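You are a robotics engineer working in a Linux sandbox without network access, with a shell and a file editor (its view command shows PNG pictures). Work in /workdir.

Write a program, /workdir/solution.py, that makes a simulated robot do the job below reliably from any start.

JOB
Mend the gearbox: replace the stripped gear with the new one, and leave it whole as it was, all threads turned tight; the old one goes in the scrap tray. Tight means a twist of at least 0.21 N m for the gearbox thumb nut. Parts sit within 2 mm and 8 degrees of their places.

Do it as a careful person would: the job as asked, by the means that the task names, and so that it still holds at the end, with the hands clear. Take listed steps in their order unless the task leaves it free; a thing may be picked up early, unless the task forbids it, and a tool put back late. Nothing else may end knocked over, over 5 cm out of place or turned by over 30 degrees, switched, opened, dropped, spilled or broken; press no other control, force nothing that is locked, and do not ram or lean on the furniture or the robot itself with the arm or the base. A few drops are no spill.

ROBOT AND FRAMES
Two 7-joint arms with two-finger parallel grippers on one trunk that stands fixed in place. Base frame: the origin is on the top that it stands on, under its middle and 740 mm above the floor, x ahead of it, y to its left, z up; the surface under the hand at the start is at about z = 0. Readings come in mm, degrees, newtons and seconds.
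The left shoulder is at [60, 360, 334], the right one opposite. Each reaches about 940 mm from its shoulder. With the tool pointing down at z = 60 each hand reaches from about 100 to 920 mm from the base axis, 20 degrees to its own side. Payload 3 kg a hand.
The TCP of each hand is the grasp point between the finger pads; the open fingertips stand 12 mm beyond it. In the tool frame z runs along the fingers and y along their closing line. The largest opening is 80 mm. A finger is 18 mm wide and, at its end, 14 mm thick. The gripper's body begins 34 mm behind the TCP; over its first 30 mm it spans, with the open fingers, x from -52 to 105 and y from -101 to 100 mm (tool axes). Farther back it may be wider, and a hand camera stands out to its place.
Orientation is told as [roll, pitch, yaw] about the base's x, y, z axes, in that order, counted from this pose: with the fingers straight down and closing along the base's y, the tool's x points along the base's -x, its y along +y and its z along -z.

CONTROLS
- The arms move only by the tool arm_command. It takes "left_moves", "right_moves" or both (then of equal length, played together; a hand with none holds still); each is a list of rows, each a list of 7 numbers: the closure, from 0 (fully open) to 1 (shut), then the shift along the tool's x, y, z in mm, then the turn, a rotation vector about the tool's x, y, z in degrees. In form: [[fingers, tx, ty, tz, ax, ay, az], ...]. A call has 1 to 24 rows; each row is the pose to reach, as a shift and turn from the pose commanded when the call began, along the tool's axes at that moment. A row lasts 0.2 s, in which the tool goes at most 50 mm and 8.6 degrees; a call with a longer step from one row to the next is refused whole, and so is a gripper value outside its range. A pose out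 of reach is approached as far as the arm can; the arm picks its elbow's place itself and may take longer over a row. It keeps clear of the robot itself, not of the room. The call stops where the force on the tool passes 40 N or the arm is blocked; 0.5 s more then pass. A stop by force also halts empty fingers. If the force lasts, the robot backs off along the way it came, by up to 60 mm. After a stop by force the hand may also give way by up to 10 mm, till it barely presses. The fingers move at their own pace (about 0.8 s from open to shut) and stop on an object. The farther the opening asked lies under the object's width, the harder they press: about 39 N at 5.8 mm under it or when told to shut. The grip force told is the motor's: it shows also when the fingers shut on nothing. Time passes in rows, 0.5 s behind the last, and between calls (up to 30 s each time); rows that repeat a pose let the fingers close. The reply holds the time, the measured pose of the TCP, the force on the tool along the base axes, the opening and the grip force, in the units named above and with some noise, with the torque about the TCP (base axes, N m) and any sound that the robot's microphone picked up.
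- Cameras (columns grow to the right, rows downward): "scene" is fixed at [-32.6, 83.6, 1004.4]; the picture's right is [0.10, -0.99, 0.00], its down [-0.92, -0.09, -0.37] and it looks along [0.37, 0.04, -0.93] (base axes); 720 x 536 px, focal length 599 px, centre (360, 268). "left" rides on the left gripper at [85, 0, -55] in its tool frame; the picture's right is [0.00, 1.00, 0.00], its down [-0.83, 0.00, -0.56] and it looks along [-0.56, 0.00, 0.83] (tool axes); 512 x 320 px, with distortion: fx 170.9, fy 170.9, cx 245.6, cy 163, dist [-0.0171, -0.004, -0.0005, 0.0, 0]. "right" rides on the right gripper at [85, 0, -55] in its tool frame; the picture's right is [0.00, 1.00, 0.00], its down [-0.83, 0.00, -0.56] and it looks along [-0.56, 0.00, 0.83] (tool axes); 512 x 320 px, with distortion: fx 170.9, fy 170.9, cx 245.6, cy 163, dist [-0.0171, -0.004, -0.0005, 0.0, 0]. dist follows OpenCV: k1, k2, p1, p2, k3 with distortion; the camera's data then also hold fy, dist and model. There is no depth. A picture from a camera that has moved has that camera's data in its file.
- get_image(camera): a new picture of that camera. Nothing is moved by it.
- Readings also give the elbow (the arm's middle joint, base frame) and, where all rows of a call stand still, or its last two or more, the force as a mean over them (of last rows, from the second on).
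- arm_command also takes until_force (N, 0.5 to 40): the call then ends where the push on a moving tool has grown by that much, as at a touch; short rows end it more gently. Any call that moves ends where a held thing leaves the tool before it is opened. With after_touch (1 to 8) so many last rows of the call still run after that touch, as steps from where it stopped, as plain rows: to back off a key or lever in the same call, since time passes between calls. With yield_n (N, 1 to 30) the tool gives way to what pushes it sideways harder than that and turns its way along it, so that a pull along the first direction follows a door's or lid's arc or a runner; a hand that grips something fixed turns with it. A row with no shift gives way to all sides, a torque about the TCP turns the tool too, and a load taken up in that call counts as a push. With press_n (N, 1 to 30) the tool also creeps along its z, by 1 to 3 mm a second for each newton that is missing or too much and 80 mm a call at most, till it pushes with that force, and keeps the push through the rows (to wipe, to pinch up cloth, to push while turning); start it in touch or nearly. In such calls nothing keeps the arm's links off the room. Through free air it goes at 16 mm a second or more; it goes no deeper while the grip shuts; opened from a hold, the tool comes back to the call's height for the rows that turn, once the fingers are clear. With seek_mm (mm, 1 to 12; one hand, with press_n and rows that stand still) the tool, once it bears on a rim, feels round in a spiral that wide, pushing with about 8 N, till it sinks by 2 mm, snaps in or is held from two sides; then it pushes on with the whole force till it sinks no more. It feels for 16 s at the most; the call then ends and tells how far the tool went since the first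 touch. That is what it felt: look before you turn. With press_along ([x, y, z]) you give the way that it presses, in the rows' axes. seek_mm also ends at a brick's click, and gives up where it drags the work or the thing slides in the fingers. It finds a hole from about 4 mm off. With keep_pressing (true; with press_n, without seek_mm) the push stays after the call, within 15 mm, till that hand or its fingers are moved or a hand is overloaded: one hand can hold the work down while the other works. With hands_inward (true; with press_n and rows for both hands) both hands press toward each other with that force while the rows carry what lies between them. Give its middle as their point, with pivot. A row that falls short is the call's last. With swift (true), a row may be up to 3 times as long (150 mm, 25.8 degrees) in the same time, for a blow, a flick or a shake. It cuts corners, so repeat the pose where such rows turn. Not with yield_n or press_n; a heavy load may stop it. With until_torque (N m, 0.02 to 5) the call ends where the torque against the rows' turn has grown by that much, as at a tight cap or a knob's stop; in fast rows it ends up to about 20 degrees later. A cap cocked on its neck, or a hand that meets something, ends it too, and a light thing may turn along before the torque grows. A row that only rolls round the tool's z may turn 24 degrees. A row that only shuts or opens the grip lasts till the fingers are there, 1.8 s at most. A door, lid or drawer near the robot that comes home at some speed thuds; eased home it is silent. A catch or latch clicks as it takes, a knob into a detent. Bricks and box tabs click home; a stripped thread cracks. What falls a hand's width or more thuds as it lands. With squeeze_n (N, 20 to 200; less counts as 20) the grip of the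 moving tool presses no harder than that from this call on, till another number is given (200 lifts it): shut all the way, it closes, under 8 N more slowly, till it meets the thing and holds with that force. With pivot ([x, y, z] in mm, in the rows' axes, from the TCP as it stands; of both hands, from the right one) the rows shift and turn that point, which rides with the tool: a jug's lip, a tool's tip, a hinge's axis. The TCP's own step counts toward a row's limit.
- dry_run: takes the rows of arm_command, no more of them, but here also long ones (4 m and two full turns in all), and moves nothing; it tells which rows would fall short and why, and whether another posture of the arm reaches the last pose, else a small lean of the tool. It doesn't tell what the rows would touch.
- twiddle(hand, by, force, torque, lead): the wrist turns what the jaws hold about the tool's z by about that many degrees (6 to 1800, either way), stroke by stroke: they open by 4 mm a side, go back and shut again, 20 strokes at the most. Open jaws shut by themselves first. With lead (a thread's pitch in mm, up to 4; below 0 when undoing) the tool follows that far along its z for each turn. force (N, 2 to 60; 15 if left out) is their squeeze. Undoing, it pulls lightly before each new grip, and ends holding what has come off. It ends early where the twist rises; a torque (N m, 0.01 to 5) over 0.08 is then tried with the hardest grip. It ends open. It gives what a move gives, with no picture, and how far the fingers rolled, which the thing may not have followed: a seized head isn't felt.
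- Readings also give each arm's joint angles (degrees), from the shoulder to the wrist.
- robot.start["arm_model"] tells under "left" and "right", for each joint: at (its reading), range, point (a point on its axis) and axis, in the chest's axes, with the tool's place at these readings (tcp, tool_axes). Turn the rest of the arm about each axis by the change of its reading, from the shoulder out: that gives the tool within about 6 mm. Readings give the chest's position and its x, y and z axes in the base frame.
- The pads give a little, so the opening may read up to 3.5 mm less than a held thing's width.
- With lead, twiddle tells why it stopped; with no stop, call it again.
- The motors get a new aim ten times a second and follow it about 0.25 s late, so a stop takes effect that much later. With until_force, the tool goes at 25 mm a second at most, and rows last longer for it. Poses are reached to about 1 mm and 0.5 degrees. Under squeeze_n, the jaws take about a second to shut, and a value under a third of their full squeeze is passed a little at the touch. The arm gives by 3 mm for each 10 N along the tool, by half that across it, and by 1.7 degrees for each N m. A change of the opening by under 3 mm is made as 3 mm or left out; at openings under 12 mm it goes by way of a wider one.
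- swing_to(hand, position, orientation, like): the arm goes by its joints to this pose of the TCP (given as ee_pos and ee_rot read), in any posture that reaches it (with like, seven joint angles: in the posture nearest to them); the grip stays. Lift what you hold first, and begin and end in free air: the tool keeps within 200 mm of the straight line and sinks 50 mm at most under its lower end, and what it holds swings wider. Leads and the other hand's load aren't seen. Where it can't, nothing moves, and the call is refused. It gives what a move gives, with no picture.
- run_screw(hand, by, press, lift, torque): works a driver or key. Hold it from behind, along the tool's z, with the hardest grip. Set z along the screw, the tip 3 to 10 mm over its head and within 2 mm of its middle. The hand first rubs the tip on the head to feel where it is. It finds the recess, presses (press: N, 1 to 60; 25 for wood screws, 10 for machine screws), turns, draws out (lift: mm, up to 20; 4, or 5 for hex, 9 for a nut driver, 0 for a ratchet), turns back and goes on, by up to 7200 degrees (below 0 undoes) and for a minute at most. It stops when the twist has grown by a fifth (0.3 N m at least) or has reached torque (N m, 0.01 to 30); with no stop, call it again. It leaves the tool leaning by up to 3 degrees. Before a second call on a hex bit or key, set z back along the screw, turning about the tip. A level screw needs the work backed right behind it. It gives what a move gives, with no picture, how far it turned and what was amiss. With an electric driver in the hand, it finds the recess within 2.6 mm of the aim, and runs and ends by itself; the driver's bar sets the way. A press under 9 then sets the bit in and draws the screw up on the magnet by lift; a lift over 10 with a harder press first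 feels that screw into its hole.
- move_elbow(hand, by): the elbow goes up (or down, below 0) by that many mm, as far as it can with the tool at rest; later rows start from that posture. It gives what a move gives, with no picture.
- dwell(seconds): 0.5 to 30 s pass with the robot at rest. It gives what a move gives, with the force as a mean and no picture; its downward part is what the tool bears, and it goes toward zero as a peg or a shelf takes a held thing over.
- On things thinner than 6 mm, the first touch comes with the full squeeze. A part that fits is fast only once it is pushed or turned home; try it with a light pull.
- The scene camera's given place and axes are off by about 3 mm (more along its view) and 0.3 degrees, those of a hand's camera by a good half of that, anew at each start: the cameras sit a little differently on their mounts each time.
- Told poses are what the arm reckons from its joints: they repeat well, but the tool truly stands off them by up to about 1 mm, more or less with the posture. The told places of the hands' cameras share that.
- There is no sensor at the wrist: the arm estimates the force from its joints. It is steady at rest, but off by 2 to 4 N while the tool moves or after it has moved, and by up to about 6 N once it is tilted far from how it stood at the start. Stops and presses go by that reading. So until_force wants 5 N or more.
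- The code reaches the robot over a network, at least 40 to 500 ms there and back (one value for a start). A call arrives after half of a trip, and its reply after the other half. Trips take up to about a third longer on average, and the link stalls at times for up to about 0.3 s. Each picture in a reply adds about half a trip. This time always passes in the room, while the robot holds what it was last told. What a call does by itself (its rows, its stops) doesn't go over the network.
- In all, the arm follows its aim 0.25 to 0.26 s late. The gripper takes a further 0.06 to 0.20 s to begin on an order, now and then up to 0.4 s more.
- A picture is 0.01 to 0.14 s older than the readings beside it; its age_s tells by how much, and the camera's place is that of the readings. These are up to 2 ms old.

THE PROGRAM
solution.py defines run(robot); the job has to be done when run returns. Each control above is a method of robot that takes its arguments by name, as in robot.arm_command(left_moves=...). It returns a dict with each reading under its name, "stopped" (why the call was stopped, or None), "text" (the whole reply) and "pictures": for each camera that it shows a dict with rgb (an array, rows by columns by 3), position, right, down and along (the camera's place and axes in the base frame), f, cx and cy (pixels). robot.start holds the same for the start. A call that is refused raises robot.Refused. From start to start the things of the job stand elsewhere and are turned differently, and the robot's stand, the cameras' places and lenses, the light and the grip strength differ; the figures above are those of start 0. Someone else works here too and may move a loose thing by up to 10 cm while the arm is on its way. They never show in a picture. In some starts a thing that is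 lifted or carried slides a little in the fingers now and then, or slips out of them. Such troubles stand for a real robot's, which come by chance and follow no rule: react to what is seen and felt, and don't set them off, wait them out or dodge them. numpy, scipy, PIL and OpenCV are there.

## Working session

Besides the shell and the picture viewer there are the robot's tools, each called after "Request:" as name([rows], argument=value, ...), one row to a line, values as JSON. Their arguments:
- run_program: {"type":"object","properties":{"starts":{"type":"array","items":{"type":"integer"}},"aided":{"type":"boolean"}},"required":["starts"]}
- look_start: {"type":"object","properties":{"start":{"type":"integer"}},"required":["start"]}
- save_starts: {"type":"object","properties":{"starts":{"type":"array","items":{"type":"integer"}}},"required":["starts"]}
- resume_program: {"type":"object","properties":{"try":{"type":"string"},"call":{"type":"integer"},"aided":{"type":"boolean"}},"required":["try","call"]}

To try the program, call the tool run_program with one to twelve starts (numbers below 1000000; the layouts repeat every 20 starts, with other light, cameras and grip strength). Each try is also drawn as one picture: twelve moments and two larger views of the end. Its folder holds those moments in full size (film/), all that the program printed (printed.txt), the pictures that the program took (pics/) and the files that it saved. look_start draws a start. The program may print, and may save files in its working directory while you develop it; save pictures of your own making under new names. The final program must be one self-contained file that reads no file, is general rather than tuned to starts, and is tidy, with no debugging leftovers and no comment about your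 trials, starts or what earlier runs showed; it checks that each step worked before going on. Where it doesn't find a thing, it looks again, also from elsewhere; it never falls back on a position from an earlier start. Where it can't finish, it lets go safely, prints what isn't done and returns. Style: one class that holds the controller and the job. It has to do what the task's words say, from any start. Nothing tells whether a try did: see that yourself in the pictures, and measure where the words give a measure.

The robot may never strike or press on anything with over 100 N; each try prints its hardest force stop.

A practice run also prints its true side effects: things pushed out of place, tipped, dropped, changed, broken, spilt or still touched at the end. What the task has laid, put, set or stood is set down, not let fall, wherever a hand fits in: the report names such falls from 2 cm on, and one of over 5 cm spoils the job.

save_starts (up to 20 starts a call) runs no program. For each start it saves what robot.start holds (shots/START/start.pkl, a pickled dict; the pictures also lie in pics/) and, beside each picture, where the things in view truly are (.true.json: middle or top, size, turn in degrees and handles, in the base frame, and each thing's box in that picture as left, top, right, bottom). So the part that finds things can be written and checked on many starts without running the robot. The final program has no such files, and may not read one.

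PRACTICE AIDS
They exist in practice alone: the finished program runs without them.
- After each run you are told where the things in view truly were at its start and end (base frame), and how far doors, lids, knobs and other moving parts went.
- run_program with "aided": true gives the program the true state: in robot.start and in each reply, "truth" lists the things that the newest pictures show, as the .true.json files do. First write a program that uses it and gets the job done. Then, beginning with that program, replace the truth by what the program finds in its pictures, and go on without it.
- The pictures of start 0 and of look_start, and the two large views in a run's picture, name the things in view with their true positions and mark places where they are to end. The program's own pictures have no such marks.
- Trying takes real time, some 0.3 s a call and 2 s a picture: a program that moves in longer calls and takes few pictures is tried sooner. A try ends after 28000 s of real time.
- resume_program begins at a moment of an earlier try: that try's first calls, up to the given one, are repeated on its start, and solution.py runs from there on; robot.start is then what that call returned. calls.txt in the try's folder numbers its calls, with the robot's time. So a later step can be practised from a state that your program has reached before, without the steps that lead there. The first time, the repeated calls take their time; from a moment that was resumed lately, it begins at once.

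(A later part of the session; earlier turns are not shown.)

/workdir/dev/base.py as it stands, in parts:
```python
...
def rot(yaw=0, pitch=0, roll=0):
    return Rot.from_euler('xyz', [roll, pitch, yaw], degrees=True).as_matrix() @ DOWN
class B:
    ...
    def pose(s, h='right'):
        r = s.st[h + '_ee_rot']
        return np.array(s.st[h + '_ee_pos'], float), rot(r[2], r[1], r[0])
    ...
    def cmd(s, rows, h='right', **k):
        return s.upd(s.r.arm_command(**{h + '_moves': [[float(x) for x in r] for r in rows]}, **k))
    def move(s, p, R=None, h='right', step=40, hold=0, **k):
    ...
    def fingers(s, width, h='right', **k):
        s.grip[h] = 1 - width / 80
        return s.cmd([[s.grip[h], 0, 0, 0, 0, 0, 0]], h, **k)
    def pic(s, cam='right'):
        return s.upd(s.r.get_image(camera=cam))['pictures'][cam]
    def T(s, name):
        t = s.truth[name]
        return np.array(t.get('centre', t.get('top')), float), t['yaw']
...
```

Request:
run_program(starts=[1,2,3,4,8,9,11,12,13,16,17,18], aided=true)

```text
start 1: the program ran to its end; ended at 28 s after 22 calls; force stops 0; side effects: none; picture: runs/011_start1/film.png
truly, at the start (base frame, mm): gearbox body middle [312.0, 3.0, 42.0], turned -88.0 degrees; camera platform middle [314.0, -37.0, 57.0], turned -88.0 degrees; new gear middle [314.0, -212.0, 15.0], turned -88.0 degrees; bridge bar middle [312.0, 15.0, 66.0], turned -88.0 degrees; gearbox thumb nut middle [312.0, 15.0, 77.0], turned -88.0 degrees; stripped gear middle [313.0, 15.0, 51.0], turned -88.0 degrees; pan scrap top [386.0, 247.0, 4.0], turned -91.0 degrees; gearbox leaflet middle [580.0, 55.0, 133.0], turned -91.0 degrees; scrap tray middle [386.0, 247.0, 15.0], turned -91.0 degrees
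truly, at the end (base frame, mm): gearbox body middle [312.0, 3.0, 42.0], turned -88.0 degrees; camera platform middle [314.0, -37.0, 57.0], turned -88.0 degrees; new gear middle [314.0, -212.0, 15.0], turned -88.0 degrees; bridge bar middle [312.0, 15.0, 66.0], turned -88.0 degrees; gearbox thumb nut middle [312.0, 15.0, 77.0], turned -88.0 degrees; stripped gear middle [313.0, 15.0, 51.0], turned -88.0 degrees; pan scrap top [386.0, 247.0, 4.0], turned -91.0 degrees; spares tray middle [350.0, -236.0, 6.0], turned -88.0 degrees; gearbox leaflet middle [580.0, 55.0, 133.0], turned -91.0 degrees
grip 30.9
v t 17.4 [347.7, 19.9, 120.3] [0.0, 0.2, 6.5] F [0.8, 1.4, 0.2] T [-0.29, 0.06, 0.03] w 79.9 g 0.0 stop None
  J [17.4, 7.8, 30.9, 147.8, -8.8, 25.9, 62.6]
v t 19.8 [327.3, -17.1, 119.6] [0.1, -0.2, -64.2] F [-0.1, 1.9, 0.6] T [-0.18, -0.14, 0.15] w 79.9 g 0.0 stop None
  J [12.6, 11.6, 39.8, 144.6, -16.5, 27.3, 2.3]
v t 22.5 [284.1, -5.1, 119.4] [0.2, 0.4, -143.8] F [0.1, -1.4, 0.9] T [0.06, -0.12, 0.2] w 79.9 g 0.2 stop None
  J [-3.0, 9.3, 58.2, 150.7, -19.6, 25.4, -71.2]
v t 25.7 [339.0, -237.0, 129.2] [-0.3, 0.4, -44.8] F [-0.4, -0.9, -1.0] T [0.06, 0.0, -0.05] w 79.9 g 0.1 stop None
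  J [41.2, 36.9, 26.6, 101.2, -20.9, 47.2, 32.8]
v t 26.8 [338.6, -236.9, 61.0] [0.1, -0.1, -45.1] F [-0.6, 1.9, 1.2] T [-0.29, -0.13, 0.04] w 79.9 g 0.0 stop None
  J [43.9, 43.9, 23.0, 100.2, -24.6, 40.9, 34.9]
v t 27.8 [412.9, -264.2, 69.1] [-0.1, 0.4, -60.2] F [1.2, -1.5, 0.6] T [0.07, 0.03, -0.12] w 79.9 g 0.0 stop None
  J [41.1, 52.8, 24.9, 82.8, -25.6, 50.5, 13.7]

start 2: the program ran to its end; ended at 31 s after 22 calls; force stops 0; side effects: none; picture: runs/011_start2/film.png
truly, at the start (base frame, mm): gearbox body middle [305.0, -100.0, 42.0], turned -90.0 degrees; camera platform middle [305.0, -140.0, 57.0], turned -90.0 degrees; new gear middle [300.0, -315.0, 15.0], turned -90.0 degrees; bridge bar middle [305.0, -88.0, 66.0], turned -90.0 degrees; gearbox thumb nut middle [305.0, -88.0, 77.0], turned -90.0 degrees; stripped gear middle [307.0, -88.0, 51.0], turned -90.0 degrees; pan scrap top [333.0, 135.0, 4.0], turned -91.0 degrees; gearbox leaflet middle [552.0, 19.0, 133.0], turned -81.0 degrees; spares tray middle [335.0, -340.0, 6.0], turned -90.0 degrees; scrap tray middle [333.0, 135.0, 15.0], turned -91.0 degrees
truly, at the end (base frame, mm): gearbox body middle [305.0, -100.0, 42.0], turned -90.0 degrees; camera platform middle [305.0, -140.0, 57.0], turned -90.0 degrees; new gear middle [300.0, -315.0, 15.0], turned -90.0 degrees; bridge bar middle [305.0, -88.0, 66.0], turned -90.0 degrees; gearbox thumb nut middle [305.0, -88.0, 77.0], turned -90.0 degrees; stripped gear middle [307.0, -88.0, 51.0], turned -90.0 degrees; pan scrap top [333.0, 135.0, 4.0], turned -91.0 degrees; spares tray middle [335.0, -340.0, 6.0], turned -90.0 degrees; gearbox leaflet middle [552.0, 19.0, 133.0], turned -81.0 degrees
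grip 19.8
v t 19.9 [340.4, -89.4, 120.0] [0.0, 0.2, -1.4] F [-0.4, 0.6, -0.1] T [0.17, -0.05, -0.01] w 80.1 g 0.0 stop None
  J [42.5, 17.7, 14.9, 131.4, -8.2, 31.9, 62.3]
v t 22.4 [316.9, -121.5, 120.3] [0.1, -0.1, -71.6] F [-1.0, 0.4, -0.5] T [0.04, -0.02, 0.03] w 80.1 g 0.1 stop None
  J [36.5, 21.0, 24.7, 128.0, -15.8, 33.7, 1.4]
v t 25.1 [274.6, -104.5, 119.8] [0.3, 0.1, -151.3] F [0.4, -1.7, -0.8] T [0.49, 0.07, 0.14] w 80.1 g 0.1 stop None
  J [22.8, 19.8, 40.5, 134.5, -24.6, 32.3, -68.7]
v t 28.6 [325.1, -339.3, 129.5] [0.3, 0.3, -44.6] F [0.4, -0.1, 0.3] T [0.04, 0.09, 0.11] w 80.1 g 0.0 stop None
  J [58.6, 50.7, 15.3, 73.0, -14.1, 58.4, 31.4]
v t 29.7 [324.2, -341.0, 60.3] [-0.2, 0.1, -44.9] F [-2.0, 0.0, -0.6] T [0.28, -0.36, 0.05] w 80.1 g 0.0 stop None
  J [59.3, 57.4, 14.4, 71.7, -15.0, 52.6, 31.4]
v t 31.0 [398.2, -369.4, 69.7] [-0.1, 0.0, -60.4] F [0.9, -0.2, 0.4] T [0.27, 0.09, 0.09] w 80.1 g 0.0 stop None
  J [59.9, 77.2, 15.5, 33.0, -15.8, 70.9, 8.3]

start 3: the program ran to its end; ended at 35 s after 25 calls; force stops 0; side effects: none; picture: runs/011_start3/film.png
truly, at the start (base frame, mm): gearbox body middle [200.0, 1.0, 42.0], turned -105.0 degrees; camera platform middle [189.0, -37.0, 57.0], turned -105.0 degrees; new gear middle [250.0, -265.0, 15.0], turned -90.0 degrees; bridge bar middle [203.0, 13.0, 66.0], turned -105.0 degrees; gearbox thumb nut middle [203.0, 13.0, 77.0], turned -105.0 degrees; stripped gear middle [204.0, 12.0, 51.0], turned -105.0 degrees; pan scrap top [286.0, 199.0, 4.0], turned -96.0 degrees; gearbox leaflet middle [538.0, 5.0, 133.0], turned -95.0 degrees; scrap tray middle [286.0, 199.0, 15.0], turned -96.0 degrees
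truly, at the end (base frame, mm): gearbox body middle [200.0, 1.0, 42.0], turned -105.0 degrees; camera platform middle [189.0, -37.0, 57.0], turned -105.0 degrees; new gear middle [250.0, -265.0, 15.0], turned -90.0 degrees; bridge bar middle [203.0, 13.0, 66.0], turned -105.0 degrees; gearbox thumb nut middle [203.0, 13.0, 77.0], turned -105.0 degrees; stripped gear middle [204.0, 12.0, 51.0], turned -105.0 degrees; pan scrap top [286.0, 199.0, 4.0], turned -96.0 degrees; spares tray middle [285.0, -290.0, 6.0], turned -90.0 degrees; gearbox leaflet middle [538.0, 5.0, 133.0], turned -95.0 degrees
grip 37.8
v t 11.6 [237.0, 17.9, 120.6] [-0.2, 0.3, 9.0] F [0.7, -0.9, 0.6] T [0.27, 0.11, -0.1] w 79.7 g 0.1 stop None
  J [29.5, 3.6, 34.5, 153.0, -4.6, 24.5, 59.0]
v t 14.1 [209.7, 47.4, 119.9] [0.0, -0.3, 79.4] F [0.2, -0.1, -1.1] T [0.14, -0.04, -0.05] w 79.7 g 0.1 stop None
  J [26.9, 7.0, 41.0, 150.1, -10.7, 24.7, -2.0]
v t 16.8 [170.5, 24.7, 119.4] [0.0, 0.1, 159.2] F [-0.1, 0.8, 0.8] T [0.02, 0.14, -0.08] w 79.7 g 0.1 stop None
  J [20.5, 1.6, 52.8, 156.3, -3.5, 22.8, -82.6]
v t 21.1 [319.7, 210.6, 129.7] [-0.3, 0.1, 19.5] F [0.8, -0.9, 1.4] T [0.08, -0.01, -0.11] w 79.7 g 0.2 stop None
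  J [49.1, 30.1, 17.4, 109.6, -13.0, 42.5, 54.5]
v t 32.7 [273.6, -290.1, 130.9] [0.1, 0.0, -45.3] F [0.3, 0.6, -0.4] T [-0.2, -0.03, -0.1] w 80.0 g 0.1 stop None
  J [41.8, 44.0, 36.1, 93.7, -31.1, 52.7, 44.2]
v t 33.8 [275.5, -290.3, 60.2] [-0.3, -0.2, -44.8] F [0.6, 0.9, 0.3] T [-0.16, 0.04, -0.01] w 80.0 g 0.1 stop None
  J [44.5, 50.7, 31.9, 92.5, -34.1, 46.5, 46.1]
v t 35.1 [347.6, -320.1, 70.2] [0.1, 0.0, -60.2] F [1.1, 0.7, -0.9] T [-0.3, 0.1, -0.02] w 80.0 g 0.0 stop None
  J [43.9, 59.0, 33.0, 75.1, -34.5, 55.7, 23.2]

start 4: the program ran to its end; ended at 30 s after 22 calls; force stops 0; side effects: none; picture: runs/011_start4/film.png
truly, at the start (base frame, mm): gearbox body middle [310.0, -142.0, 42.0], turned -81.0 degrees; camera platform middle [316.0, -182.0, 57.0], turned -81.0 degrees; new gear middle [339.0, -355.0, 15.0], turned -81.0 degrees; bridge bar middle [308.0, -131.0, 66.0], turned -81.0 degrees; gearbox thumb nut middle [308.0, -131.0, 77.0], turned -81.0 degrees; stripped gear middle [310.0, -130.0, 51.0], turned -81.0 degrees; pan scrap top [344.0, 127.0, 4.0], turned -108.0 degrees; gearbox leaflet middle [545.0, -18.0, 133.0], turned -91.0 degrees; spares tray middle [377.0, -375.0, 6.0], turned -81.0 degrees; scrap tray middle [344.0, 127.0, 15.0], turned -108.0 degrees
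truly, at the end (base frame, mm): gearbox body middle [310.0, -142.0, 42.0], turned -81.0 degrees; camera platform middle [316.0, -182.0, 57.0], turned -81.0 degrees; new gear middle [339.0, -355.0, 15.0], turned -81.0 degrees; bridge bar middle [308.0, -131.0, 66.0], turned -81.0 degrees; gearbox thumb nut middle [308.0, -131.0, 77.0], turned -81.0 degrees; stripped gear middle [310.0, -130.0, 51.0], turned -81.0 degrees; pan scrap top [344.0, 127.0, 4.0], turned -108.0 degrees; spares tray middle [377.0, -375.0, 6.0], turned -81.0 degrees; gearbox leaflet middle [545.0, -18.0, 133.0], turned -91.0 degrees
grip 35.7
v t 18.7 [343.7, -133.1, 120.8] [-0.1, 0.2, -2.9] F [-0.9, 0.4, 1.7] T [0.03, -0.1, 0.16] w 79.9 g 0.2 stop None
  J [49.8, 22.3, 10.1, 123.3, -6.3, 35.0, 61.5]
v t 21.2 [318.1, -164.3, 120.3] [0.1, 0.1, -73.7] F [1.2, -1.7, 1.5] T [0.14, -0.05, 0.16] w 79.9 g 0.0 stop None
  J [41.0, 26.0, 22.8, 119.5, -16.4, 37.5, 1.2]
v t 23.8 [276.6, -147.3, 120.0] [0.1, 0.1, -153.0] F [0.7, -1.4, 2.9] T [0.27, -0.06, 0.18] w 79.9 g 0.1 stop None
  J [27.5, 25.5, 38.5, 126.0, -27.0, 36.5, -67.6]
v t 27.4 [363.5, -379.4, 129.5] [-0.1, 0.2, -44.9] F [0.4, 0.8, 1.4] T [-0.04, -0.01, 0.2] w 79.9 g 0.0 stop None
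  J [61.8, 66.7, 13.4, 43.2, -12.9, 71.3, 26.6]
v t 28.6 [364.0, -379.8, 61.1] [0.0, -0.4, -45.0] F [-2.1, -1.5, 2.4] T [0.34, -0.24, 0.14] w 79.9 g 0.0 stop None
  J [62.4, 73.4, 12.6, 41.1, -13.3, 66.1, 26.5]
v t 29.8 [374.3, -381.2, 61.8] [-0.2, -0.2, -47.2] F [-1.1, 0.5, 1.5] T [0.16, -0.22, 0.08] w 79.9 g 0.0 stop None
  J [64.2, 80.5, 9.9, 27.3, -10.1, 72.3, 21.7]

start 8: the program ran to its end; ended at 45 s after 25 calls; force stops 0; side effects: none; picture: runs/011_start8/film.png
truly, at the start (base frame, mm): gearbox body middle [253.0, 83.0, 42.0], turned -107.0 degrees; camera platform middle [241.0, 45.0, 57.0], turned -107.0 degrees; new gear middle [300.0, -165.0, 15.0], turned -90.0 degrees; bridge bar middle [256.0, 95.0, 66.0], turned -107.0 degrees; gearbox thumb nut middle [256.0, 95.0, 77.0], turned -107.0 degrees; stripped gear middle [258.0, 94.0, 51.0], turned -107.0 degrees; pan scrap top [375.0, 280.0, 4.0], turned -93.0 degrees; gearbox leaflet middle [630.0, 97.0, 133.0], turned -91.0 degrees; spares tray middle [335.0, -190.0, 6.0], turned -90.0 degrees; scrap tray middle [375.0, 280.0, 15.0], turned -93.0 degrees
truly, at the end (base frame, mm): gearbox body middle [253.0, 83.0, 42.0], turned -107.0 degrees; camera platform middle [241.0, 45.0, 57.0], turned -107.0 degrees; new gear middle [300.0, -165.0, 15.0], turned -90.0 degrees; bridge bar middle [256.0, 95.0, 66.0], turned -107.0 degrees; gearbox thumb nut middle [256.0, 95.0, 77.0], turned -107.0 degrees; stripped gear middle [258.0, 94.0, 51.0], turned -107.0 degrees; pan scrap top [375.0, 280.0, 4.0], turned -93.0 degrees; spares tray middle [335.0, -190.0, 6.0], turned -90.0 degrees; gearbox leaflet middle [630.0, 97.0, 133.0], turned -91.0 degrees
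grip 35.2
v t 14.3 [290.9, 99.9, 120.6] [-0.1, 0.4, 6.3] F [0.4, -0.8, -0.4] T [0.07, 0.15, 0.05] w 79.9 g 0.0 stop None
  J [40.3, 16.4, 22.0, 134.3, -11.2, 31.2, 64.8]
v t 17.7 [263.8, 128.7, 120.5] [0.1, -0.4, 77.1] F [1.9, 0.6, -2.8] T [0.02, 0.23, -0.02] w 79.9 g 0.1 stop None
  J [32.4, 20.5, 33.6, 131.3, -20.6, 32.7, 4.6]
v t 21.4 [223.4, 109.8, 119.8] [0.1, 0.2, 156.7] F [0.1, -0.4, -1.5] T [0.0, 0.15, 0.08] w 79.9 g 0.1 stop None
  J [18.5, 21.0, 49.6, 136.6, -30.2, 33.3, -64.5]
v t 26.6 [408.7, 291.0, 129.7] [0.0, 0.3, 19.9] F [-0.3, 0.4, -2.3] T [0.07, 0.09, 0.1] w 79.9 g 0.1 stop None
  J [50.7, 48.5, 15.2, 76.9, -13.4, 56.5, 48.6]
v t 40.0 [325.2, -189.4, 130.3] [0.2, 0.3, -44.9] F [0.1, -0.2, 0.8] T [0.2, 0.08, -0.2] w 80.1 g 0.1 stop None
  J [29.8, 32.3, 36.2, 112.7, -27.3, 44.0, 37.1]
v t 42.0 [325.1, -190.4, 60.1] [-0.2, -0.5, -44.8] F [-1.3, 1.1, 1.2] T [-0.06, 0.0, -0.09] w 80.1 g 0.1 stop None
  J [34.0, 39.9, 30.5, 111.8, -33.0, 36.5, 40.8]
v t 43.9 [398.1, -220.5, 70.2] [-0.2, 0.3, -60.1] F [-0.9, 0.5, 0.7] T [-0.02, -0.08, -0.07] w 80.1 g 0.1 stop None
  J [31.5, 47.9, 32.4, 96.0, -33.1, 46.4, 18.8]

start 9: the program ran to its end; ended at 37 s after 25 calls; force stops 0; side effects: none; picture: runs/011_start9/film.png
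truly, at the start (base frame, mm): gearbox body middle [192.0, 80.0, 42.0], turned -113.0 degrees; camera platform middle [176.0, 43.0, 57.0], turned -113.0 degrees; new gear middle [250.0, -165.0, 15.0], turned -90.0 degrees; bridge bar middle [196.0, 91.0, 66.0], turned -113.0 degrees; gearbox thumb nut middle [196.0, 91.0, 77.0], turned -113.0 degrees; stripped gear middle [198.0, 91.0, 51.0], turned -113.0 degrees; pan scrap top [335.0, 312.0, 4.0], turned -90.0 degrees; gearbox leaflet middle [566.0, 53.0, 133.0], turned -89.0 degrees; scrap tray middle [335.0, 312.0, 15.0], turned -90.0 degrees
truly, at the end (base frame, mm): gearbox body middle [192.0, 80.0, 42.0], turned -113.0 degrees; camera platform middle [176.0, 43.0, 57.0], turned -113.0 degrees; new gear middle [250.0, -165.0, 15.0], turned -90.0 degrees; bridge bar middle [196.0, 91.0, 66.0], turned -113.0 degrees; gearbox thumb nut middle [196.0, 91.0, 77.0], turned -113.0 degrees; stripped gear middle [198.0, 91.0, 51.0], turned -113.0 degrees; pan scrap top [335.0, 312.0, 4.0], turned -90.0 degrees; spares tray middle [285.0, -190.0, 6.0], turned -90.0 degrees; gearbox leaflet middle [566.0, 53.0, 133.0], turned -89.0 degrees
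grip 28.3
v t 11.7 [230.3, 98.8, 119.1] [0.0, 0.1, 13.3] F [-1.4, -1.0, -0.8] T [0.16, -0.31, -0.08] w 80.1 g 0.0 stop None
  J [45.4, 13.3, 23.0, 139.4, -10.6, 28.7, 63.9]
v t 14.4 [199.9, 125.1, 119.8] [-0.3, 0.2, 83.4] F [-1.0, -0.5, -0.9] T [-0.09, -0.31, -0.04] w 80.1 g 0.1 stop None
  J [38.2, 17.2, 34.0, 135.9, -19.2, 31.3, 4.3]
v t 17.3 [162.7, 101.6, 120.3] [0.1, -0.1, 163.3] F [-1.2, 1.4, -0.4] T [0.05, 0.09, -0.15] w 80.1 g 0.1 stop None
  J [23.3, 16.7, 51.0, 141.7, -26.1, 30.3, -67.2]
v t 21.9 [368.0, 323.6, 130.1] [0.3, 0.0, 19.7] F [-2.9, 1.0, -0.3] T [0.02, -0.44, -0.1] w 80.1 g 0.1 stop None
  J [56.5, 50.3, 13.2, 73.3, -11.8, 57.4, 51.7]
v t 33.8 [273.2, -190.2, 130.9] [0.0, 0.2, -45.2] F [1.6, 1.0, -2.2] T [-0.02, 0.22, 0.09] w 80.1 g 0.1 stop None
  J [30.6, 30.2, 39.2, 117.4, -28.1, 42.1, 42.3]
v t 35.1 [275.3, -190.9, 61.0] [-0.1, -0.4, -45.0] F [2.6, -1.2, -2.2] T [0.14, 0.33, 0.09] w 80.1 g 0.2 stop None
  J [34.5, 38.5, 33.5, 115.8, -36.2, 35.7, 47.5]
v t 36.4 [348.0, -219.6, 69.2] [-0.1, 0.2, -60.2] F [0.0, 1.2, 0.0] T [-0.08, -0.11, 0.08] w 80.1 g 0.1 stop None
  J [31.3, 45.7, 35.2, 102.2, -36.2, 44.1, 25.2]

start 11: the program ran to its end; ended at 36 s after 25 calls; force stops 0; side effects: none; picture: runs/011_start11/film.png
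truly, at the start (base frame, mm): gearbox body middle [231.0, 140.0, 42.0], turned -105.0 degrees; camera platform middle [221.0, 101.0, 57.0], turned -105.0 degrees; new gear middle [300.0, -115.0, 15.0], turned -90.0 degrees; bridge bar middle [234.0, 151.0, 66.0], turned -105.0 degrees; gearbox thumb nut middle [234.0, 151.0, 77.0], turned -105.0 degrees; stripped gear middle [236.0, 151.0, 51.0], turned -105.0 degrees; pan scrap top [367.0, 333.0, 4.0], turned -96.0 degrees; gearbox leaflet middle [589.0, 71.0, 133.0], turned -100.0 degrees; scrap tray middle [367.0, 333.0, 15.0], turned -96.0 degrees; spares tray middle [335.0, -140.0, 6.0], turned -90.0 degrees
truly, at the end (base frame, mm): gearbox body middle [231.0, 140.0, 42.0], turned -105.0 degrees; camera platform middle [221.0, 101.0, 57.0], turned -105.0 degrees; new gear middle [300.0, -115.0, 15.0], turned -90.0 degrees; bridge bar middle [234.0, 151.0, 66.0], turned -105.0 degrees; gearbox thumb nut middle [234.0, 151.0, 77.0], turned -105.0 degrees; stripped gear middle [236.0, 151.0, 51.0], turned -105.0 degrees; pan scrap top [367.0, 333.0, 4.0], turned -96.0 degrees; spares tray middle [335.0, -140.0, 6.0], turned -90.0 degrees; gearbox leaflet middle [589.0, 71.0, 133.0], turned -100.0 degrees
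grip 32.4
v t 12.3 [268.7, 156.4, 119.8] [0.2, 0.2, 11.3] F [-0.7, 0.6, 0.2] T [-0.18, -0.08, 0.06] w 79.9 g 0.0 stop None
  J [50.2, 21.5, 17.3, 125.8, -10.8, 34.0, 64.0]
v t 15.5 [238.6, 186.9, 119.7] [-0.1, 0.3, 81.4] F [1.7, 0.3, 2.3] T [-0.11, 0.07, -0.04] w 79.9 g 0.1 stop None
  J [44.2, 25.9, 27.7, 121.1, -19.8, 37.6, 4.0]
v t 18.1 [200.7, 162.4, 120.5] [0.1, 0.2, 161.2] F [2.2, -0.7, 1.6] T [0.09, 0.25, -0.02] w 79.9 g 0.0 stop None
  J [30.2, 25.8, 43.7, 127.8, -30.4, 37.0, -65.3]
v t 22.3 [399.4, 344.2, 129.6] [0.3, 0.1, 19.6] F [1.6, 0.8, -0.5] T [-0.26, 0.11, -0.12] w 79.9 g 0.1 stop None
  J [58.0, 58.7, 11.0, 57.7, -10.1, 64.3, 48.5]
v t 34.0 [324.0, -139.7, 129.9] [0.2, 0.1, -45.1] F [-0.8, -0.5, -1.1] T [-0.14, -0.08, 0.01] w 79.9 g 0.1 stop None
  J [18.8, 28.1, 43.5, 122.7, -30.3, 40.4, 37.6]
v t 35.0 [325.0, -140.1, 60.3] [0.1, -0.1, -45.0] F [-1.2, 0.1, -1.2] T [-0.08, -0.24, 0.06] w 79.9 g 0.2 stop None
  J [25.0, 36.4, 35.4, 120.9, -38.0, 34.1, 42.7]
v t 36.1 [397.6, -169.7, 69.6] [-0.3, 0.0, -60.0] F [-0.7, 0.2, -1.0] T [-0.16, 0.05, -0.19] w 79.9 g 0.1 stop None
  J [21.4, 44.3, 38.1, 107.0, -39.0, 42.7, 21.5]

start 12: the program ran to its end; ended at 29 s after 22 calls; force stops 0; side effects: none; picture: runs/011_start12/film.png
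truly, at the start (base frame, mm): gearbox body middle [305.0, -50.0, 42.0], turned -90.0 degrees; camera platform middle [305.0, -90.0, 57.0], turned -90.0 degrees; new gear middle [300.0, -265.0, 15.0], turned -90.0 degrees; bridge bar middle [305.0, -38.0, 66.0], turned -90.0 degrees; gearbox thumb nut middle [305.0, -38.0, 77.0], turned -90.0 degrees; stripped gear middle [307.0, -38.0, 51.0], turned -90.0 degrees; gearbox leaflet middle [603.0, -165.0, 133.0], turned -97.0 degrees; spares tray middle [335.0, -290.0, 6.0], turned -90.0 degrees; scrap tray middle [339.0, 213.0, 15.0], turned -81.0 degrees
truly, at the end (base frame, mm): gearbox body middle [305.0, -50.0, 42.0], turned -90.0 degrees; camera platform middle [305.0, -90.0, 57.0], turned -90.0 degrees; new gear middle [300.0, -265.0, 15.0], turned -90.0 degrees; bridge bar middle [305.0, -38.0, 66.0], turned -90.0 degrees; gearbox thumb nut middle [305.0, -38.0, 77.0], turned -90.0 degrees; stripped gear middle [307.0, -38.0, 51.0], turned -90.0 degrees; spares tray middle [335.0, -290.0, 6.0], turned -90.0 degrees; gearbox leaflet middle [603.0, -165.0, 133.0], turned -97.0 degrees
grip 26.9
v t 18.1 [339.9, -36.7, 120.2] [0.1, 0.3, 1.4] F [-0.5, -0.6, 1.5] T [-0.18, -0.14, 0.04] w 80.0 g 0.1 stop None
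  J [31.1, 12.6, 22.5, 140.1, -9.5, 28.8, 62.9]
v t 20.5 [318.0, -70.7, 119.5] [0.2, 0.1, -68.6] F [-0.6, 1.3, 0.5] T [-0.27, -0.06, -0.1] w 80.0 g 0.1 stop None
  J [24.5, 16.5, 32.9, 136.6, -18.0, 30.7, 3.3]
v t 23.1 [275.1, -56.0, 120.0] [0.3, 0.2, -148.2] F [0.8, 0.5, 1.1] T [-0.07, -0.04, 0.03] w 80.0 g 0.1 stop None
  J [12.4, 14.5, 47.4, 143.0, -23.0, 28.7, -69.0]
v t 26.6 [324.4, -290.1, 130.0] [0.1, 0.3, -44.7] F [-1.9, -0.1, -2.4] T [0.0, -0.2, -0.03] w 80.0 g 0.1 stop None
  J [51.3, 42.5, 20.3, 89.2, -17.2, 51.8, 32.8]
v t 27.6 [325.7, -290.2, 60.5] [-0.3, -0.2, -45.3] F [-0.1, -0.3, -0.1] T [0.08, -0.02, -0.06] w 80.0 g 0.1 stop None
  J [52.5, 49.3, 18.3, 88.4, -19.3, 45.2, 33.1]
v t 28.6 [397.0, -319.5, 69.3] [-0.2, 0.3, -59.9] F [0.0, 0.1, -0.6] T [-0.03, -0.12, 0.15] w 80.0 g 0.0 stop None
  J [50.5, 59.8, 20.0, 67.3, -20.6, 56.5, 12.8]

start 13: the program ran to its end; ended at 30 s after 22 calls; force stops 0; side effects: none; picture: runs/011_start13/film.png
truly, at the start (base frame, mm): gearbox body middle [284.0, -69.0, 42.0], turned -137.0 degrees; camera platform middle [255.0, -96.0, 57.0], turned -137.0 degrees; new gear middle [343.0, -334.0, 15.0], turned -85.0 degrees; bridge bar middle [292.0, -60.0, 66.0], turned -137.0 degrees; gearbox thumb nut middle [292.0, -60.0, 77.0], turned -137.0 degrees; stripped gear middle [294.0, -61.0, 51.0], turned -137.0 degrees; pan scrap top [391.0, 138.0, 4.0], turned -64.0 degrees; gearbox leaflet middle [620.0, -110.0, 133.0], turned -89.0 degrees; spares tray middle [380.0, -356.0, 6.0], turned -85.0 degrees; scrap tray middle [391.0, 138.0, 15.0], turned -64.0 degrees
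truly, at the end (base frame, mm): gearbox body middle [284.0, -69.0, 42.0], turned -137.0 degrees; camera platform middle [255.0, -96.0, 57.0], turned -137.0 degrees; new gear middle [343.0, -334.0, 15.0], turned -85.0 degrees; bridge bar middle [292.0, -60.0, 66.0], turned -137.0 degrees; gearbox thumb nut middle [292.0, -60.0, 77.0], turned -137.0 degrees; stripped gear middle [294.0, -61.0, 51.0], turned -137.0 degrees; pan scrap top [391.0, 138.0, 4.0], turned -64.0 degrees; spares tray middle [380.0, -356.0, 6.0], turned -85.0 degrees; gearbox leaflet middle [620.0, -110.0, 133.0], turned -89.0 degrees
grip 33.0
v t 18.4 [327.8, -61.2, 120.5] [0.0, -0.2, -1.0] F [0.2, -0.7, -0.1] T [-0.03, -0.05, 0.25] w 80.0 g 0.1 stop None
  J [32.0, 14.5, 24.3, 137.6, -12.4, 29.6, 65.5]
v t 20.9 [303.9, -92.8, 120.6] [0.0, -0.2, -71.1] F [-0.2, -0.4, -0.2] T [0.12, 0.07, 0.14] w 80.0 g 0.1 stop None
  J [24.5, 18.8, 35.5, 134.1, -20.7, 31.9, 5.2]
v t 23.6 [261.4, -76.8, 119.6] [-0.2, -0.1, -151.5] F [0.5, -1.3, -1.1] T [0.26, -0.12, 0.03] w 80.0 g 0.1 stop None
  J [9.8, 19.1, 52.2, 139.8, -29.2, 31.7, -65.6]
v t 27.1 [369.1, -358.0, 131.2] [-0.2, 0.0, -44.5] F [-1.5, -2.6, 0.6] T [0.19, -0.07, 0.07] w 80.0 g 0.1 stop None
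  J [55.2, 59.9, 20.4, 57.4, -19.2, 65.5, 29.5]
v t 28.3 [367.9, -358.9, 60.0] [0.2, 0.0, -45.2] F [1.1, -1.2, 0.0] T [0.13, 0.13, 0.14] w 80.0 g 0.1 stop None
  J [56.6, 67.1, 18.9, 54.6, -20.2, 61.2, 29.1]
v t 29.7 [401.6, -369.2, 64.7] [-0.1, -0.2, -51.8] F [0.7, -0.6, 0.1] T [-0.06, 0.0, 0.04] w 80.0 g 0.0 stop None
  J [60.3, 81.8, 17.7, 25.2, -18.1, 73.9, 16.2]

start 16: the program ran to its end; ended at 35 s after 25 calls; force stops 0; side effects: none; picture: runs/011_start16/film.png
truly, at the start (base frame, mm): gearbox body middle [305.0, 100.0, 42.0], turned -90.0 degrees; camera platform middle [305.0, 60.0, 57.0], turned -90.0 degrees; new gear middle [300.0, -115.0, 15.0], turned -90.0 degrees; bridge bar middle [305.0, 112.0, 66.0], turned -90.0 degrees; gearbox thumb nut middle [305.0, 112.0, 77.0], turned -90.0 degrees; stripped gear middle [307.0, 112.0, 51.0], turned -90.0 degrees; pan scrap top [339.0, 365.0, 4.0], turned -92.0 degrees; gearbox leaflet middle [577.0, 55.0, 133.0], turned -85.0 degrees; scrap tray middle [339.0, 365.0, 15.0], turned -92.0 degrees; spares tray middle [335.0, -140.0, 6.0], turned -90.0 degrees
truly, at the end (base frame, mm): gearbox body middle [305.0, 100.0, 42.0], turned -90.0 degrees; camera platform middle [305.0, 60.0, 57.0], turned -90.0 degrees; new gear middle [300.0, -115.0, 15.0], turned -90.0 degrees; bridge bar middle [305.0, 112.0, 66.0], turned -90.0 degrees; gearbox thumb nut middle [305.0, 112.0, 77.0], turned -90.0 degrees; stripped gear middle [307.0, 112.0, 51.0], turned -90.0 degrees; pan scrap top [339.0, 365.0, 4.0], turned -92.0 degrees; spares tray middle [335.0, -140.0, 6.0], turned -90.0 degrees; gearbox leaflet middle [577.0, 55.0, 133.0], turned -85.0 degrees
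grip 32.6
v t 10.7 [339.6, 114.1, 120.5] [-0.3, 0.2, 3.0] F [0.6, -1.0, -1.0] T [0.09, 0.06, -0.01] w 79.9 g 0.0 stop None
  J [45.3, 20.3, 13.8, 127.0, -8.5, 33.9, 62.4]
v t 13.2 [316.6, 145.9, 120.2] [-0.3, -0.6, 72.7] F [-0.4, 0.7, -1.3] T [0.05, -0.04, -0.16] w 79.9 g 0.0 stop None
  J [36.9, 24.1, 25.8, 123.7, -18.3, 35.2, 3.1]
v t 16.0 [272.9, 128.0, 120.5] [0.2, -0.3, 152.4] F [0.7, 0.6, -1.3] T [0.0, 0.14, -0.13] w 79.9 g 0.2 stop None
  J [24.1, 23.3, 40.9, 129.8, -26.2, 35.2, -67.8]
v t 20.1 [373.1, 376.6, 129.8] [-0.3, 0.0, 19.6] F [-1.5, 0.1, -2.9] T [0.09, -0.14, -0.18] w 79.9 g 0.0 stop None
  J [62.8, 67.2, 10.1, 41.8, -10.1, 71.8, 50.4]
v t 32.1 [326.6, -140.3, 130.9] [0.3, 0.0, -44.6] F [-2.5, 2.4, 0.2] T [-0.12, -0.28, 0.03] w 79.9 g 0.0 stop None
  J [24.3, 26.0, 37.7, 122.7, -25.6, 39.2, 34.8]
v t 33.2 [324.7, -139.1, 59.4] [-0.1, -0.1, -45.1] F [-1.8, 2.1, 1.1] T [-0.17, -0.07, -0.01] w 79.9 g 0.3 stop None
  J [29.4, 34.5, 30.9, 121.6, -33.0, 32.0, 39.3]
v t 34.4 [398.3, -171.1, 70.8] [-0.2, 0.1, -60.2] F [-4.8, 0.0, 0.6] T [-0.08, -0.4, -0.02] w 79.9 g 0.0 stop None
  J [26.2, 42.0, 32.9, 107.0, -33.3, 41.0, 18.1]

start 17: the program ran to its end; ended at 35 s after 25 calls; force stops 0; side effects: none; picture: runs/011_start17/film.png
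truly, at the start (base frame, mm): gearbox body middle [309.0, 16.0, 42.0], turned -118.0 degrees; camera platform middle [290.0, -19.0, 57.0], turned -118.0 degrees; new gear middle [320.0, -243.0, 15.0], turned -90.0 degrees; bridge bar middle [314.0, 27.0, 66.0], turned -118.0 degrees; gearbox thumb nut middle [314.0, 27.0, 77.0], turned -118.0 degrees; stripped gear middle [316.0, 26.0, 51.0], turned -118.0 degrees; pan scrap top [371.0, 270.0, 4.0], turned -80.0 degrees; gearbox leaflet middle [615.0, 3.0, 133.0], turned -90.0 degrees; scrap tray middle [371.0, 270.0, 15.0], turned -80.0 degrees; spares tray middle [355.0, -268.0, 6.0], turned -90.0 degrees
truly, at the end (base frame, mm): gearbox body middle [309.0, 16.0, 42.0], turned -118.0 degrees; camera platform middle [290.0, -19.0, 57.0], turned -118.0 degrees; new gear middle [320.0, -243.0, 15.0], turned -90.0 degrees; bridge bar middle [314.0, 27.0, 66.0], turned -118.0 degrees; gearbox thumb nut middle [314.0, 27.0, 77.0], turned -118.0 degrees; stripped gear middle [316.0, 26.0, 51.0], turned -118.0 degrees; pan scrap top [371.0, 270.0, 4.0], turned -80.0 degrees; spares tray middle [355.0, -268.0, 6.0], turned -90.0 degrees; gearbox leaflet middle [615.0, 3.0, 133.0], turned -90.0 degrees
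grip 27.7
v t 11.5 [351.1, 25.0, 121.1] [-0.3, -0.2, -3.5] F [-1.5, -1.8, 1.3] T [0.22, -0.29, 0.05] w 79.5 g 0.1 stop None
  J [29.9, 12.0, 21.9, 140.7, -10.0, 28.7, 63.7]
v t 14.0 [327.5, 58.5, 118.7] [0.1, -0.2, 67.1] F [0.1, -2.2, 1.2] T [0.24, -0.01, -0.02] w 79.5 g 0.0 stop None
  J [22.8, 15.8, 32.8, 137.9, -17.1, 29.7, 2.4]
v t 16.8 [285.2, 47.0, 120.5] [-0.2, 0.2, 146.7] F [0.7, -0.8, 1.4] T [0.05, -0.2, -0.14] w 79.5 g 0.1 stop None
  J [9.0, 14.3, 49.1, 143.6, -23.2, 28.7, -69.0]
v t 20.7 [404.6, 281.0, 128.6] [0.2, 0.5, 19.4] F [-2.1, -2.0, -0.6] T [0.25, -0.42, -0.14] w 79.5 g 0.0 stop None
  J [49.6, 46.6, 15.9, 80.9, -13.5, 54.7, 49.3]
v t 32.3 [346.6, -268.8, 131.4] [-0.1, 0.2, -44.7] F [-1.2, 0.5, 1.0] T [0.06, -0.1, 0.12] w 80.0 g 0.1 stop None
  J [42.8, 42.1, 27.3, 92.3, -23.0, 51.4, 33.8]
v t 33.5 [345.5, -267.5, 60.2] [-0.1, -0.3, -45.1] F [-3.0, 0.7, 0.5] T [0.01, -0.39, 0.0] w 80.0 g 0.1 stop None
  J [44.9, 48.7, 24.1, 91.9, -25.9, 44.6, 35.2]
v t 34.6 [417.9, -298.2, 70.8] [-0.2, 0.0, -60.0] F [-1.6, 0.2, -1.5] T [-0.03, -0.3, 0.04] w 80.0 g 0.0 stop None
  J [43.8, 58.9, 25.8, 71.3, -26.5, 55.6, 13.6]

start 18: the program ran to its end; ended at 40 s after 25 calls; force stops 0; side effects: none; picture: runs/011_start18/film.png
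truly, at the start (base frame, mm): gearbox body middle [233.0, 29.0, 42.0], turned -113.0 degrees; camera platform middle [218.0, -8.0, 57.0], turned -113.0 degrees; new gear middle [300.0, -215.0, 15.0], turned -90.0 degrees; bridge bar middle [238.0, 40.0, 66.0], turned -113.0 degrees; gearbox thumb nut middle [238.0, 40.0, 77.0], turned -113.0 degrees; stripped gear middle [239.0, 39.0, 51.0], turned -113.0 degrees; pan scrap top [348.0, 245.0, 4.0], turned -112.0 degrees; gearbox leaflet middle [606.0, 11.0, 133.0], turned -93.0 degrees; scrap tray middle [348.0, 245.0, 15.0], turned -112.0 degrees; spares tray middle [335.0, -240.0, 6.0], turned -90.0 degrees
truly, at the end (base frame, mm): gearbox body middle [233.0, 29.0, 42.0], turned -113.0 degrees; camera platform middle [218.0, -8.0, 57.0], turned -113.0 degrees; new gear middle [300.0, -215.0, 15.0], turned -90.0 degrees; bridge bar middle [238.0, 40.0, 66.0], turned -113.0 degrees; gearbox thumb nut middle [238.0, 40.0, 77.0], turned -113.0 degrees; stripped gear middle [239.0, 39.0, 51.0], turned -113.0 degrees; pan scrap top [348.0, 245.0, 4.0], turned -112.0 degrees; spares tray middle [335.0, -240.0, 6.0], turned -90.0 degrees; gearbox leaflet middle [606.0, 11.0, 133.0], turned -93.0 degrees
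grip 29.8
v t 13.0 [273.6, 43.6, 120.8] [-0.1, 0.3, 5.8] F [-0.9, -0.5, 0.6] T [0.14, -0.23, 0.24] w 79.5 g 0.1 stop None
  J [29.4, 9.4, 31.1, 145.6, -10.3, 27.0, 63.6]
v t 16.0 [245.7, 74.6, 119.5] [-0.1, 0.0, 76.0] F [-1.2, 0.7, 0.8] T [0.04, -0.38, 0.08] w 79.5 g 0.2 stop None
  J [23.8, 13.6, 40.6, 142.3, -18.9, 28.6, 4.3]
v t 19.3 [205.9, 53.5, 120.0] [-0.1, 0.2, 156.4] F [0.0, 1.2, 0.8] T [-0.14, -0.17, 0.07] w 79.5 g 0.0 stop None
  J [8.2, 11.9, 58.7, 148.5, -23.4, 27.0, -69.0]
v t 24.0 [382.0, 256.5, 129.5] [0.4, 0.2, 19.3] F [-0.1, 0.6, 0.0] T [0.02, -0.33, 0.12] w 79.5 g 0.0 stop None
  J [46.9, 40.9, 18.4, 91.6, -15.2, 49.9, 51.7]
v t 36.3 [325.2, -240.4, 130.7] [0.1, 0.1, -44.8] F [0.4, -1.3, 0.3] T [0.19, 0.18, 0.03] w 80.1 g 0.1 stop None
  J [41.1, 36.8, 28.0, 101.8, -22.6, 47.3, 35.2]
v t 37.9 [324.5, -239.7, 61.0] [-0.4, -0.4, -45.3] F [-0.9, -1.6, 0.3] T [0.34, 0.03, -0.15] w 80.1 g 0.0 stop None
  J [43.3, 43.7, 24.6, 101.4, -26.2, 40.0, 36.9]
v t 39.5 [397.9, -269.5, 69.2] [-0.1, 0.3, -60.1] F [-0.9, -2.1, -0.8] T [0.34, 0.07, -0.2] w 80.1 g 0.0 stop None
  J [41.1, 52.6, 26.3, 83.7, -27.1, 50.3, 15.9]
```

```bash
cd /workdir; grep -H ^grip runs/0[12]*/printed.txt; ls -l --time-style=full-iso runs/0[12]*/{solution.py,printed.txt} | awk '{print $7,$9}' | cut -c1-8,19- | tail -24 | paste - - - -
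```

```text
runs/011_start1/printed.txt:grip 30.9
runs/011_start11/printed.txt:grip 32.4
runs/011_start12/printed.txt:grip 26.9
runs/011_start13/printed.txt:grip 33.0
runs/011_start16/printed.txt:grip 32.6
runs/011_start17/printed.txt:grip 27.7
runs/011_start18/printed.txt:grip 29.8
runs/011_start2/printed.txt:grip 19.8
runs/011_start3/printed.txt:grip 37.8
runs/011_start4/printed.txt:grip 35.7
runs/011_start8/printed.txt:grip 35.2
runs/011_start9/printed.txt:grip 28.3
23:38:50 runs/011_start1/printed.txt	23:38:12 runs/011_start1/solution.py	23:38:28 runs/011_start11/printed.txt	23:37:39 runs/011_start11/solution.py
23:38:55 runs/011_start12/printed.txt	23:38:15 runs/011_start12/solution.py	23:38:16 runs/011_start13/printed.txt	23:37:34 runs/011_start13/solution.py
23:37:47 runs/011_start16/printed.txt	23:36:54 runs/011_start16/solution.py	23:37:49 runs/011_start17/printed.txt	23:36:55 runs/011_start17/solution.py
23:39:06 runs/011_start18/printed.txt	23:38:14 runs/011_start18/solution.py	23:37:44 runs/011_start2/printed.txt	23:36:55 runs/011_start2/solution.py
23:38:27 runs/011_start3/printed.txt	23:37:39 runs/011_start3/solution.py	23:37:43 runs/011_start4/printed.txt	23:36:55 runs/011_start4/solution.py
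23:38:30 runs/011_start8/printed.txt	23:37:33 runs/011_start8/solution.py	23:39:02 runs/011_start9/printed.txt	23:38:12 runs/011_start9/solution.py
```

```bash
cd /workdir; cat > dev/e11.py <<'EOF'
def run(robot):
    b = B(robot); h = 'right'
    N, G = 'gearbox thumb nut', 'gearbox body'
    def ny(): b.pic(); return b.truth[N]['yaw'], b.truth[G]['yaw']
    def tz(n, step):
        o = []
        for i in range(n):
            b.cmd([[b.grip[h],0,0,0,0,0,step]]); o.append(b.st['right_ft_torque'][2])
        return o
    for k in ('left', 'right'):
        p, R = b.pose(k); b.move([p[0], p[1], 400], None, k)
    b.move([430, 340, 620], rot(0), 'left')
    g = []
    for k in ('left', 'right'):
        b.fingers(0, k); b.fingers(0, k); g.append(b.st[k + '_grasp_force']); b.fingers(40, k)
    c, yaw = b.T(N)
    b.move([c[0], c[1], 130], rot(100)); y0 = ny(); b.move([c[0], c[1], 84.5], rot(100), step=10); b.move([c[0], c[1], 84.5], rot(100))
    free = tz(6, 3)
    b.fingers(0); g.append(b.st['right_grasp_force'])
    t = tz(16, 3); y1 = ny()
    print('grip', g, 'free %.2f' % np.mean(free), 'tighten', np.round(np.reshape(t, (4, 4)).mean(1), 2), y0, y1)
    b.fingers(38); b.fingers(0)
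    b.cmd([[1,0,0,0,0,0,-15*(k+1)] for k in range(6)]); y2 = ny()
    b.cmd([[1,0,0,0,0,0,20*(k+1)] for k in range(7)]); y3 = ny()
    t = tz(8, 3); y4 = ny()
    b.fingers(38)
    print('undo', y2, 'fast', y3, 'slow', y4, '%.2f' % np.mean(t), 'free %.2f' % np.mean(tz(6, 3)))
EOF
cat dev/base.py dev/e11.py > solution.py
```

```text
(no output)
```

Request:
run_program(starts=[2,12,0,22], aided=true)

```text
start 2: the program ran to its end; ended at 54 s after 59 calls; force stops 0; side effects: none; picture: runs/012_start2/film.png
truly, at the start (base frame, mm): gearbox body middle [305.0, -100.0, 42.0], turned -90.0 degrees; camera platform middle [305.0, -140.0, 57.0], turned -90.0 degrees; new gear middle [300.0, -315.0, 15.0], turned -90.0 degrees; bridge bar middle [305.0, -88.0, 66.0], turned -90.0 degrees; gearbox thumb nut middle [305.0, -88.0, 77.0], turned -90.0 degrees; stripped gear middle [307.0, -88.0, 51.0], turned -90.0 degrees; pan scrap top [333.0, 135.0, 4.0], turned -91.0 degrees; gearbox leaflet middle [552.0, 19.0, 133.0], turned -81.0 degrees; spares tray middle [335.0, -340.0, 6.0], turned -90.0 degrees; scrap tray middle [333.0, 135.0, 15.0], turned -91.0 degrees
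truly, at the end (base frame, mm): gearbox body middle [305.0, -100.0, 42.0], turned -91.0 degrees; camera platform middle [305.0, -140.0, 57.0], turned -91.0 degrees; new gear middle [300.0, -315.0, 15.0], turned -90.0 degrees; bridge bar middle [306.0, -88.0, 66.0], turned -91.0 degrees; gearbox thumb nut middle [306.0, -88.0, 77.0], turned -121.0 degrees; stripped gear middle [307.0, -88.0, 51.0], turned -90.0 degrees; pan scrap top [333.0, 135.0, 4.0], turned -91.0 degrees; scrap tray middle [333.0, 135.0, 15.0], turned -91.0 degrees; gearbox leaflet middle [552.0, 19.0, 133.0], turned -81.0 degrees; spares tray middle [335.0, -340.0, 6.0], turned -90.0 degrees
grip [20.2, 31.8, 40.0] free 0.04 tighten [0.13 0.21 0.41 0.45] (-90.0, -90.0) (-118.0, -90.0)
undo (-42.0, -90.0) fast (-120.0, -91.0) slow (-121.0, -91.0) 0.28 free -0.01

start 12: the program ran to its end; ended at 53 s after 59 calls; force stops 0; side effects: none; picture: runs/012_start12/film.png
truly, at the start (base frame, mm): gearbox body middle [305.0, -50.0, 42.0], turned -90.0 degrees; camera platform middle [305.0, -90.0, 57.0], turned -90.0 degrees; new gear middle [300.0, -265.0, 15.0], turned -90.0 degrees; bridge bar middle [305.0, -38.0, 66.0], turned -90.0 degrees; gearbox thumb nut middle [305.0, -38.0, 77.0], turned -90.0 degrees; stripped gear middle [307.0, -38.0, 51.0], turned -90.0 degrees; gearbox leaflet middle [603.0, -165.0, 133.0], turned -97.0 degrees; spares tray middle [335.0, -290.0, 6.0], turned -90.0 degrees; scrap tray middle [339.0, 213.0, 15.0], turned -81.0 degrees
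truly, at the end (base frame, mm): gearbox body middle [305.0, -50.0, 42.0], turned -91.0 degrees; camera platform middle [305.0, -90.0, 57.0], turned -90.0 degrees; new gear middle [300.0, -265.0, 15.0], turned -90.0 degrees; bridge bar middle [305.0, -38.0, 66.0], turned -91.0 degrees; gearbox thumb nut middle [305.0, -38.0, 77.0], turned -120.0 degrees; stripped gear middle [307.0, -38.0, 51.0], turned -91.0 degrees; scrap tray middle [339.0, 213.0, 15.0], turned -81.0 degrees; spares tray middle [335.0, -290.0, 6.0], turned -90.0 degrees; gearbox leaflet middle [603.0, -165.0, 133.0], turned -97.0 degrees
grip [26.8, 27.3, 34.9] free -0.04 tighten [0.05 0.17 0.29 0.36] (-90.0, -90.0) (-117.0, -90.0)
undo (-41.0, -90.0) fast (-119.0, -91.0) slow (-120.0, -91.0) 0.20 free -0.02

start 0: the program ran to its end; ended at 56 s after 59 calls; force stops 0; side effects: none; picture: runs/012_start0/film.png
truly, at the start (base frame, mm): gearbox body middle [255.0, 50.0, 42.0], turned -90.0 degrees; camera platform middle [255.0, 10.0, 57.0], turned -90.0 degrees; new gear middle [250.0, -165.0, 15.0], turned -90.0 degrees; bridge bar middle [255.0, 62.0, 66.0], turned -90.0 degrees; gearbox thumb nut middle [255.0, 62.0, 77.0], turned -90.0 degrees; stripped gear middle [257.0, 62.0, 51.0], turned -90.0 degrees; pan scrap top [299.0, 325.0, 4.0], turned -88.0 degrees; gearbox leaflet middle [566.0, 43.0, 133.0], turned -90.0 degrees; spares tray middle [285.0, -190.0, 6.0], turned -90.0 degrees; scrap tray middle [299.0, 325.0, 15.0], turned -88.0 degrees
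truly, at the end (base frame, mm): gearbox body middle [256.0, 50.0, 42.0], turned -92.0 degrees; camera platform middle [254.0, 10.0, 57.0], turned -92.0 degrees; bridge bar middle [256.0, 62.0, 66.0], turned -92.0 degrees; gearbox thumb nut middle [256.0, 62.0, 77.0], turned -123.0 degrees; stripped gear middle [258.0, 62.0, 51.0], turned -92.0 degrees; pan scrap top [299.0, 325.0, 4.0], turned -88.0 degrees; spares tray middle [285.0, -190.0, 6.0], turned -90.0 degrees; scrap tray middle [299.0, 325.0, 15.0], turned -88.0 degrees; gearbox leaflet middle [566.0, 43.0, 133.0], turned -90.0 degrees
grip [30.5, 29.9, 38.7] free 0.03 tighten [0.09 0.21 0.46 0.45] (-90.0, -90.0) (-118.0, -90.0)
undo (-41.0, -90.0) fast (-122.0, -92.0) slow (-123.0, -92.0) 0.31 free 0.02

start 22: the program ran to its end; ended at 72 s after 59 calls; force stops 0; side effects: none; picture: runs/012_start22/film.png
truly, at the start (base frame, mm): gearbox body middle [305.0, -100.0, 42.0], turned -90.0 degrees; camera platform middle [305.0, -140.0, 57.0], turned -90.0 degrees; new gear middle [300.0, -315.0, 15.0], turned -90.0 degrees; bridge bar middle [305.0, -88.0, 66.0], turned -90.0 degrees; gearbox thumb nut middle [305.0, -88.0, 77.0], turned -90.0 degrees; stripped gear middle [307.0, -88.0, 51.0], turned -90.0 degrees; pan scrap top [333.0, 135.0, 4.0], turned -91.0 degrees; gearbox leaflet middle [552.0, 20.0, 133.0], turned -81.0 degrees; spares tray middle [335.0, -340.0, 6.0], turned -90.0 degrees; scrap tray middle [333.0, 135.0, 15.0], turned -91.0 degrees
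truly, at the end (base frame, mm): gearbox body middle [305.0, -101.0, 42.0], turned -90.0 degrees; camera platform middle [305.0, -140.0, 57.0], turned -90.0 degrees; new gear middle [300.0, -315.0, 15.0], turned -90.0 degrees; bridge bar middle [305.0, -89.0, 66.0], turned -90.0 degrees; gearbox thumb nut middle [305.0, -89.0, 77.0], turned -120.0 degrees; stripped gear middle [307.0, -88.0, 51.0], turned -90.0 degrees; scrap tray middle [333.0, 135.0, 15.0], turned -91.0 degrees; gearbox leaflet middle [552.0, 20.0, 133.0], turned -81.0 degrees; spares tray middle [335.0, -340.0, 6.0], turned -90.0 degrees
grip [25.2, 29.0, 36.7] free 0.07 tighten [0.1  0.18 0.37 0.44] (-90.0, -90.0) (-118.0, -90.0)
undo (-42.0, -90.0) fast (-119.0, -90.0) slow (-120.0, -90.0) 0.34 free 0.04
```

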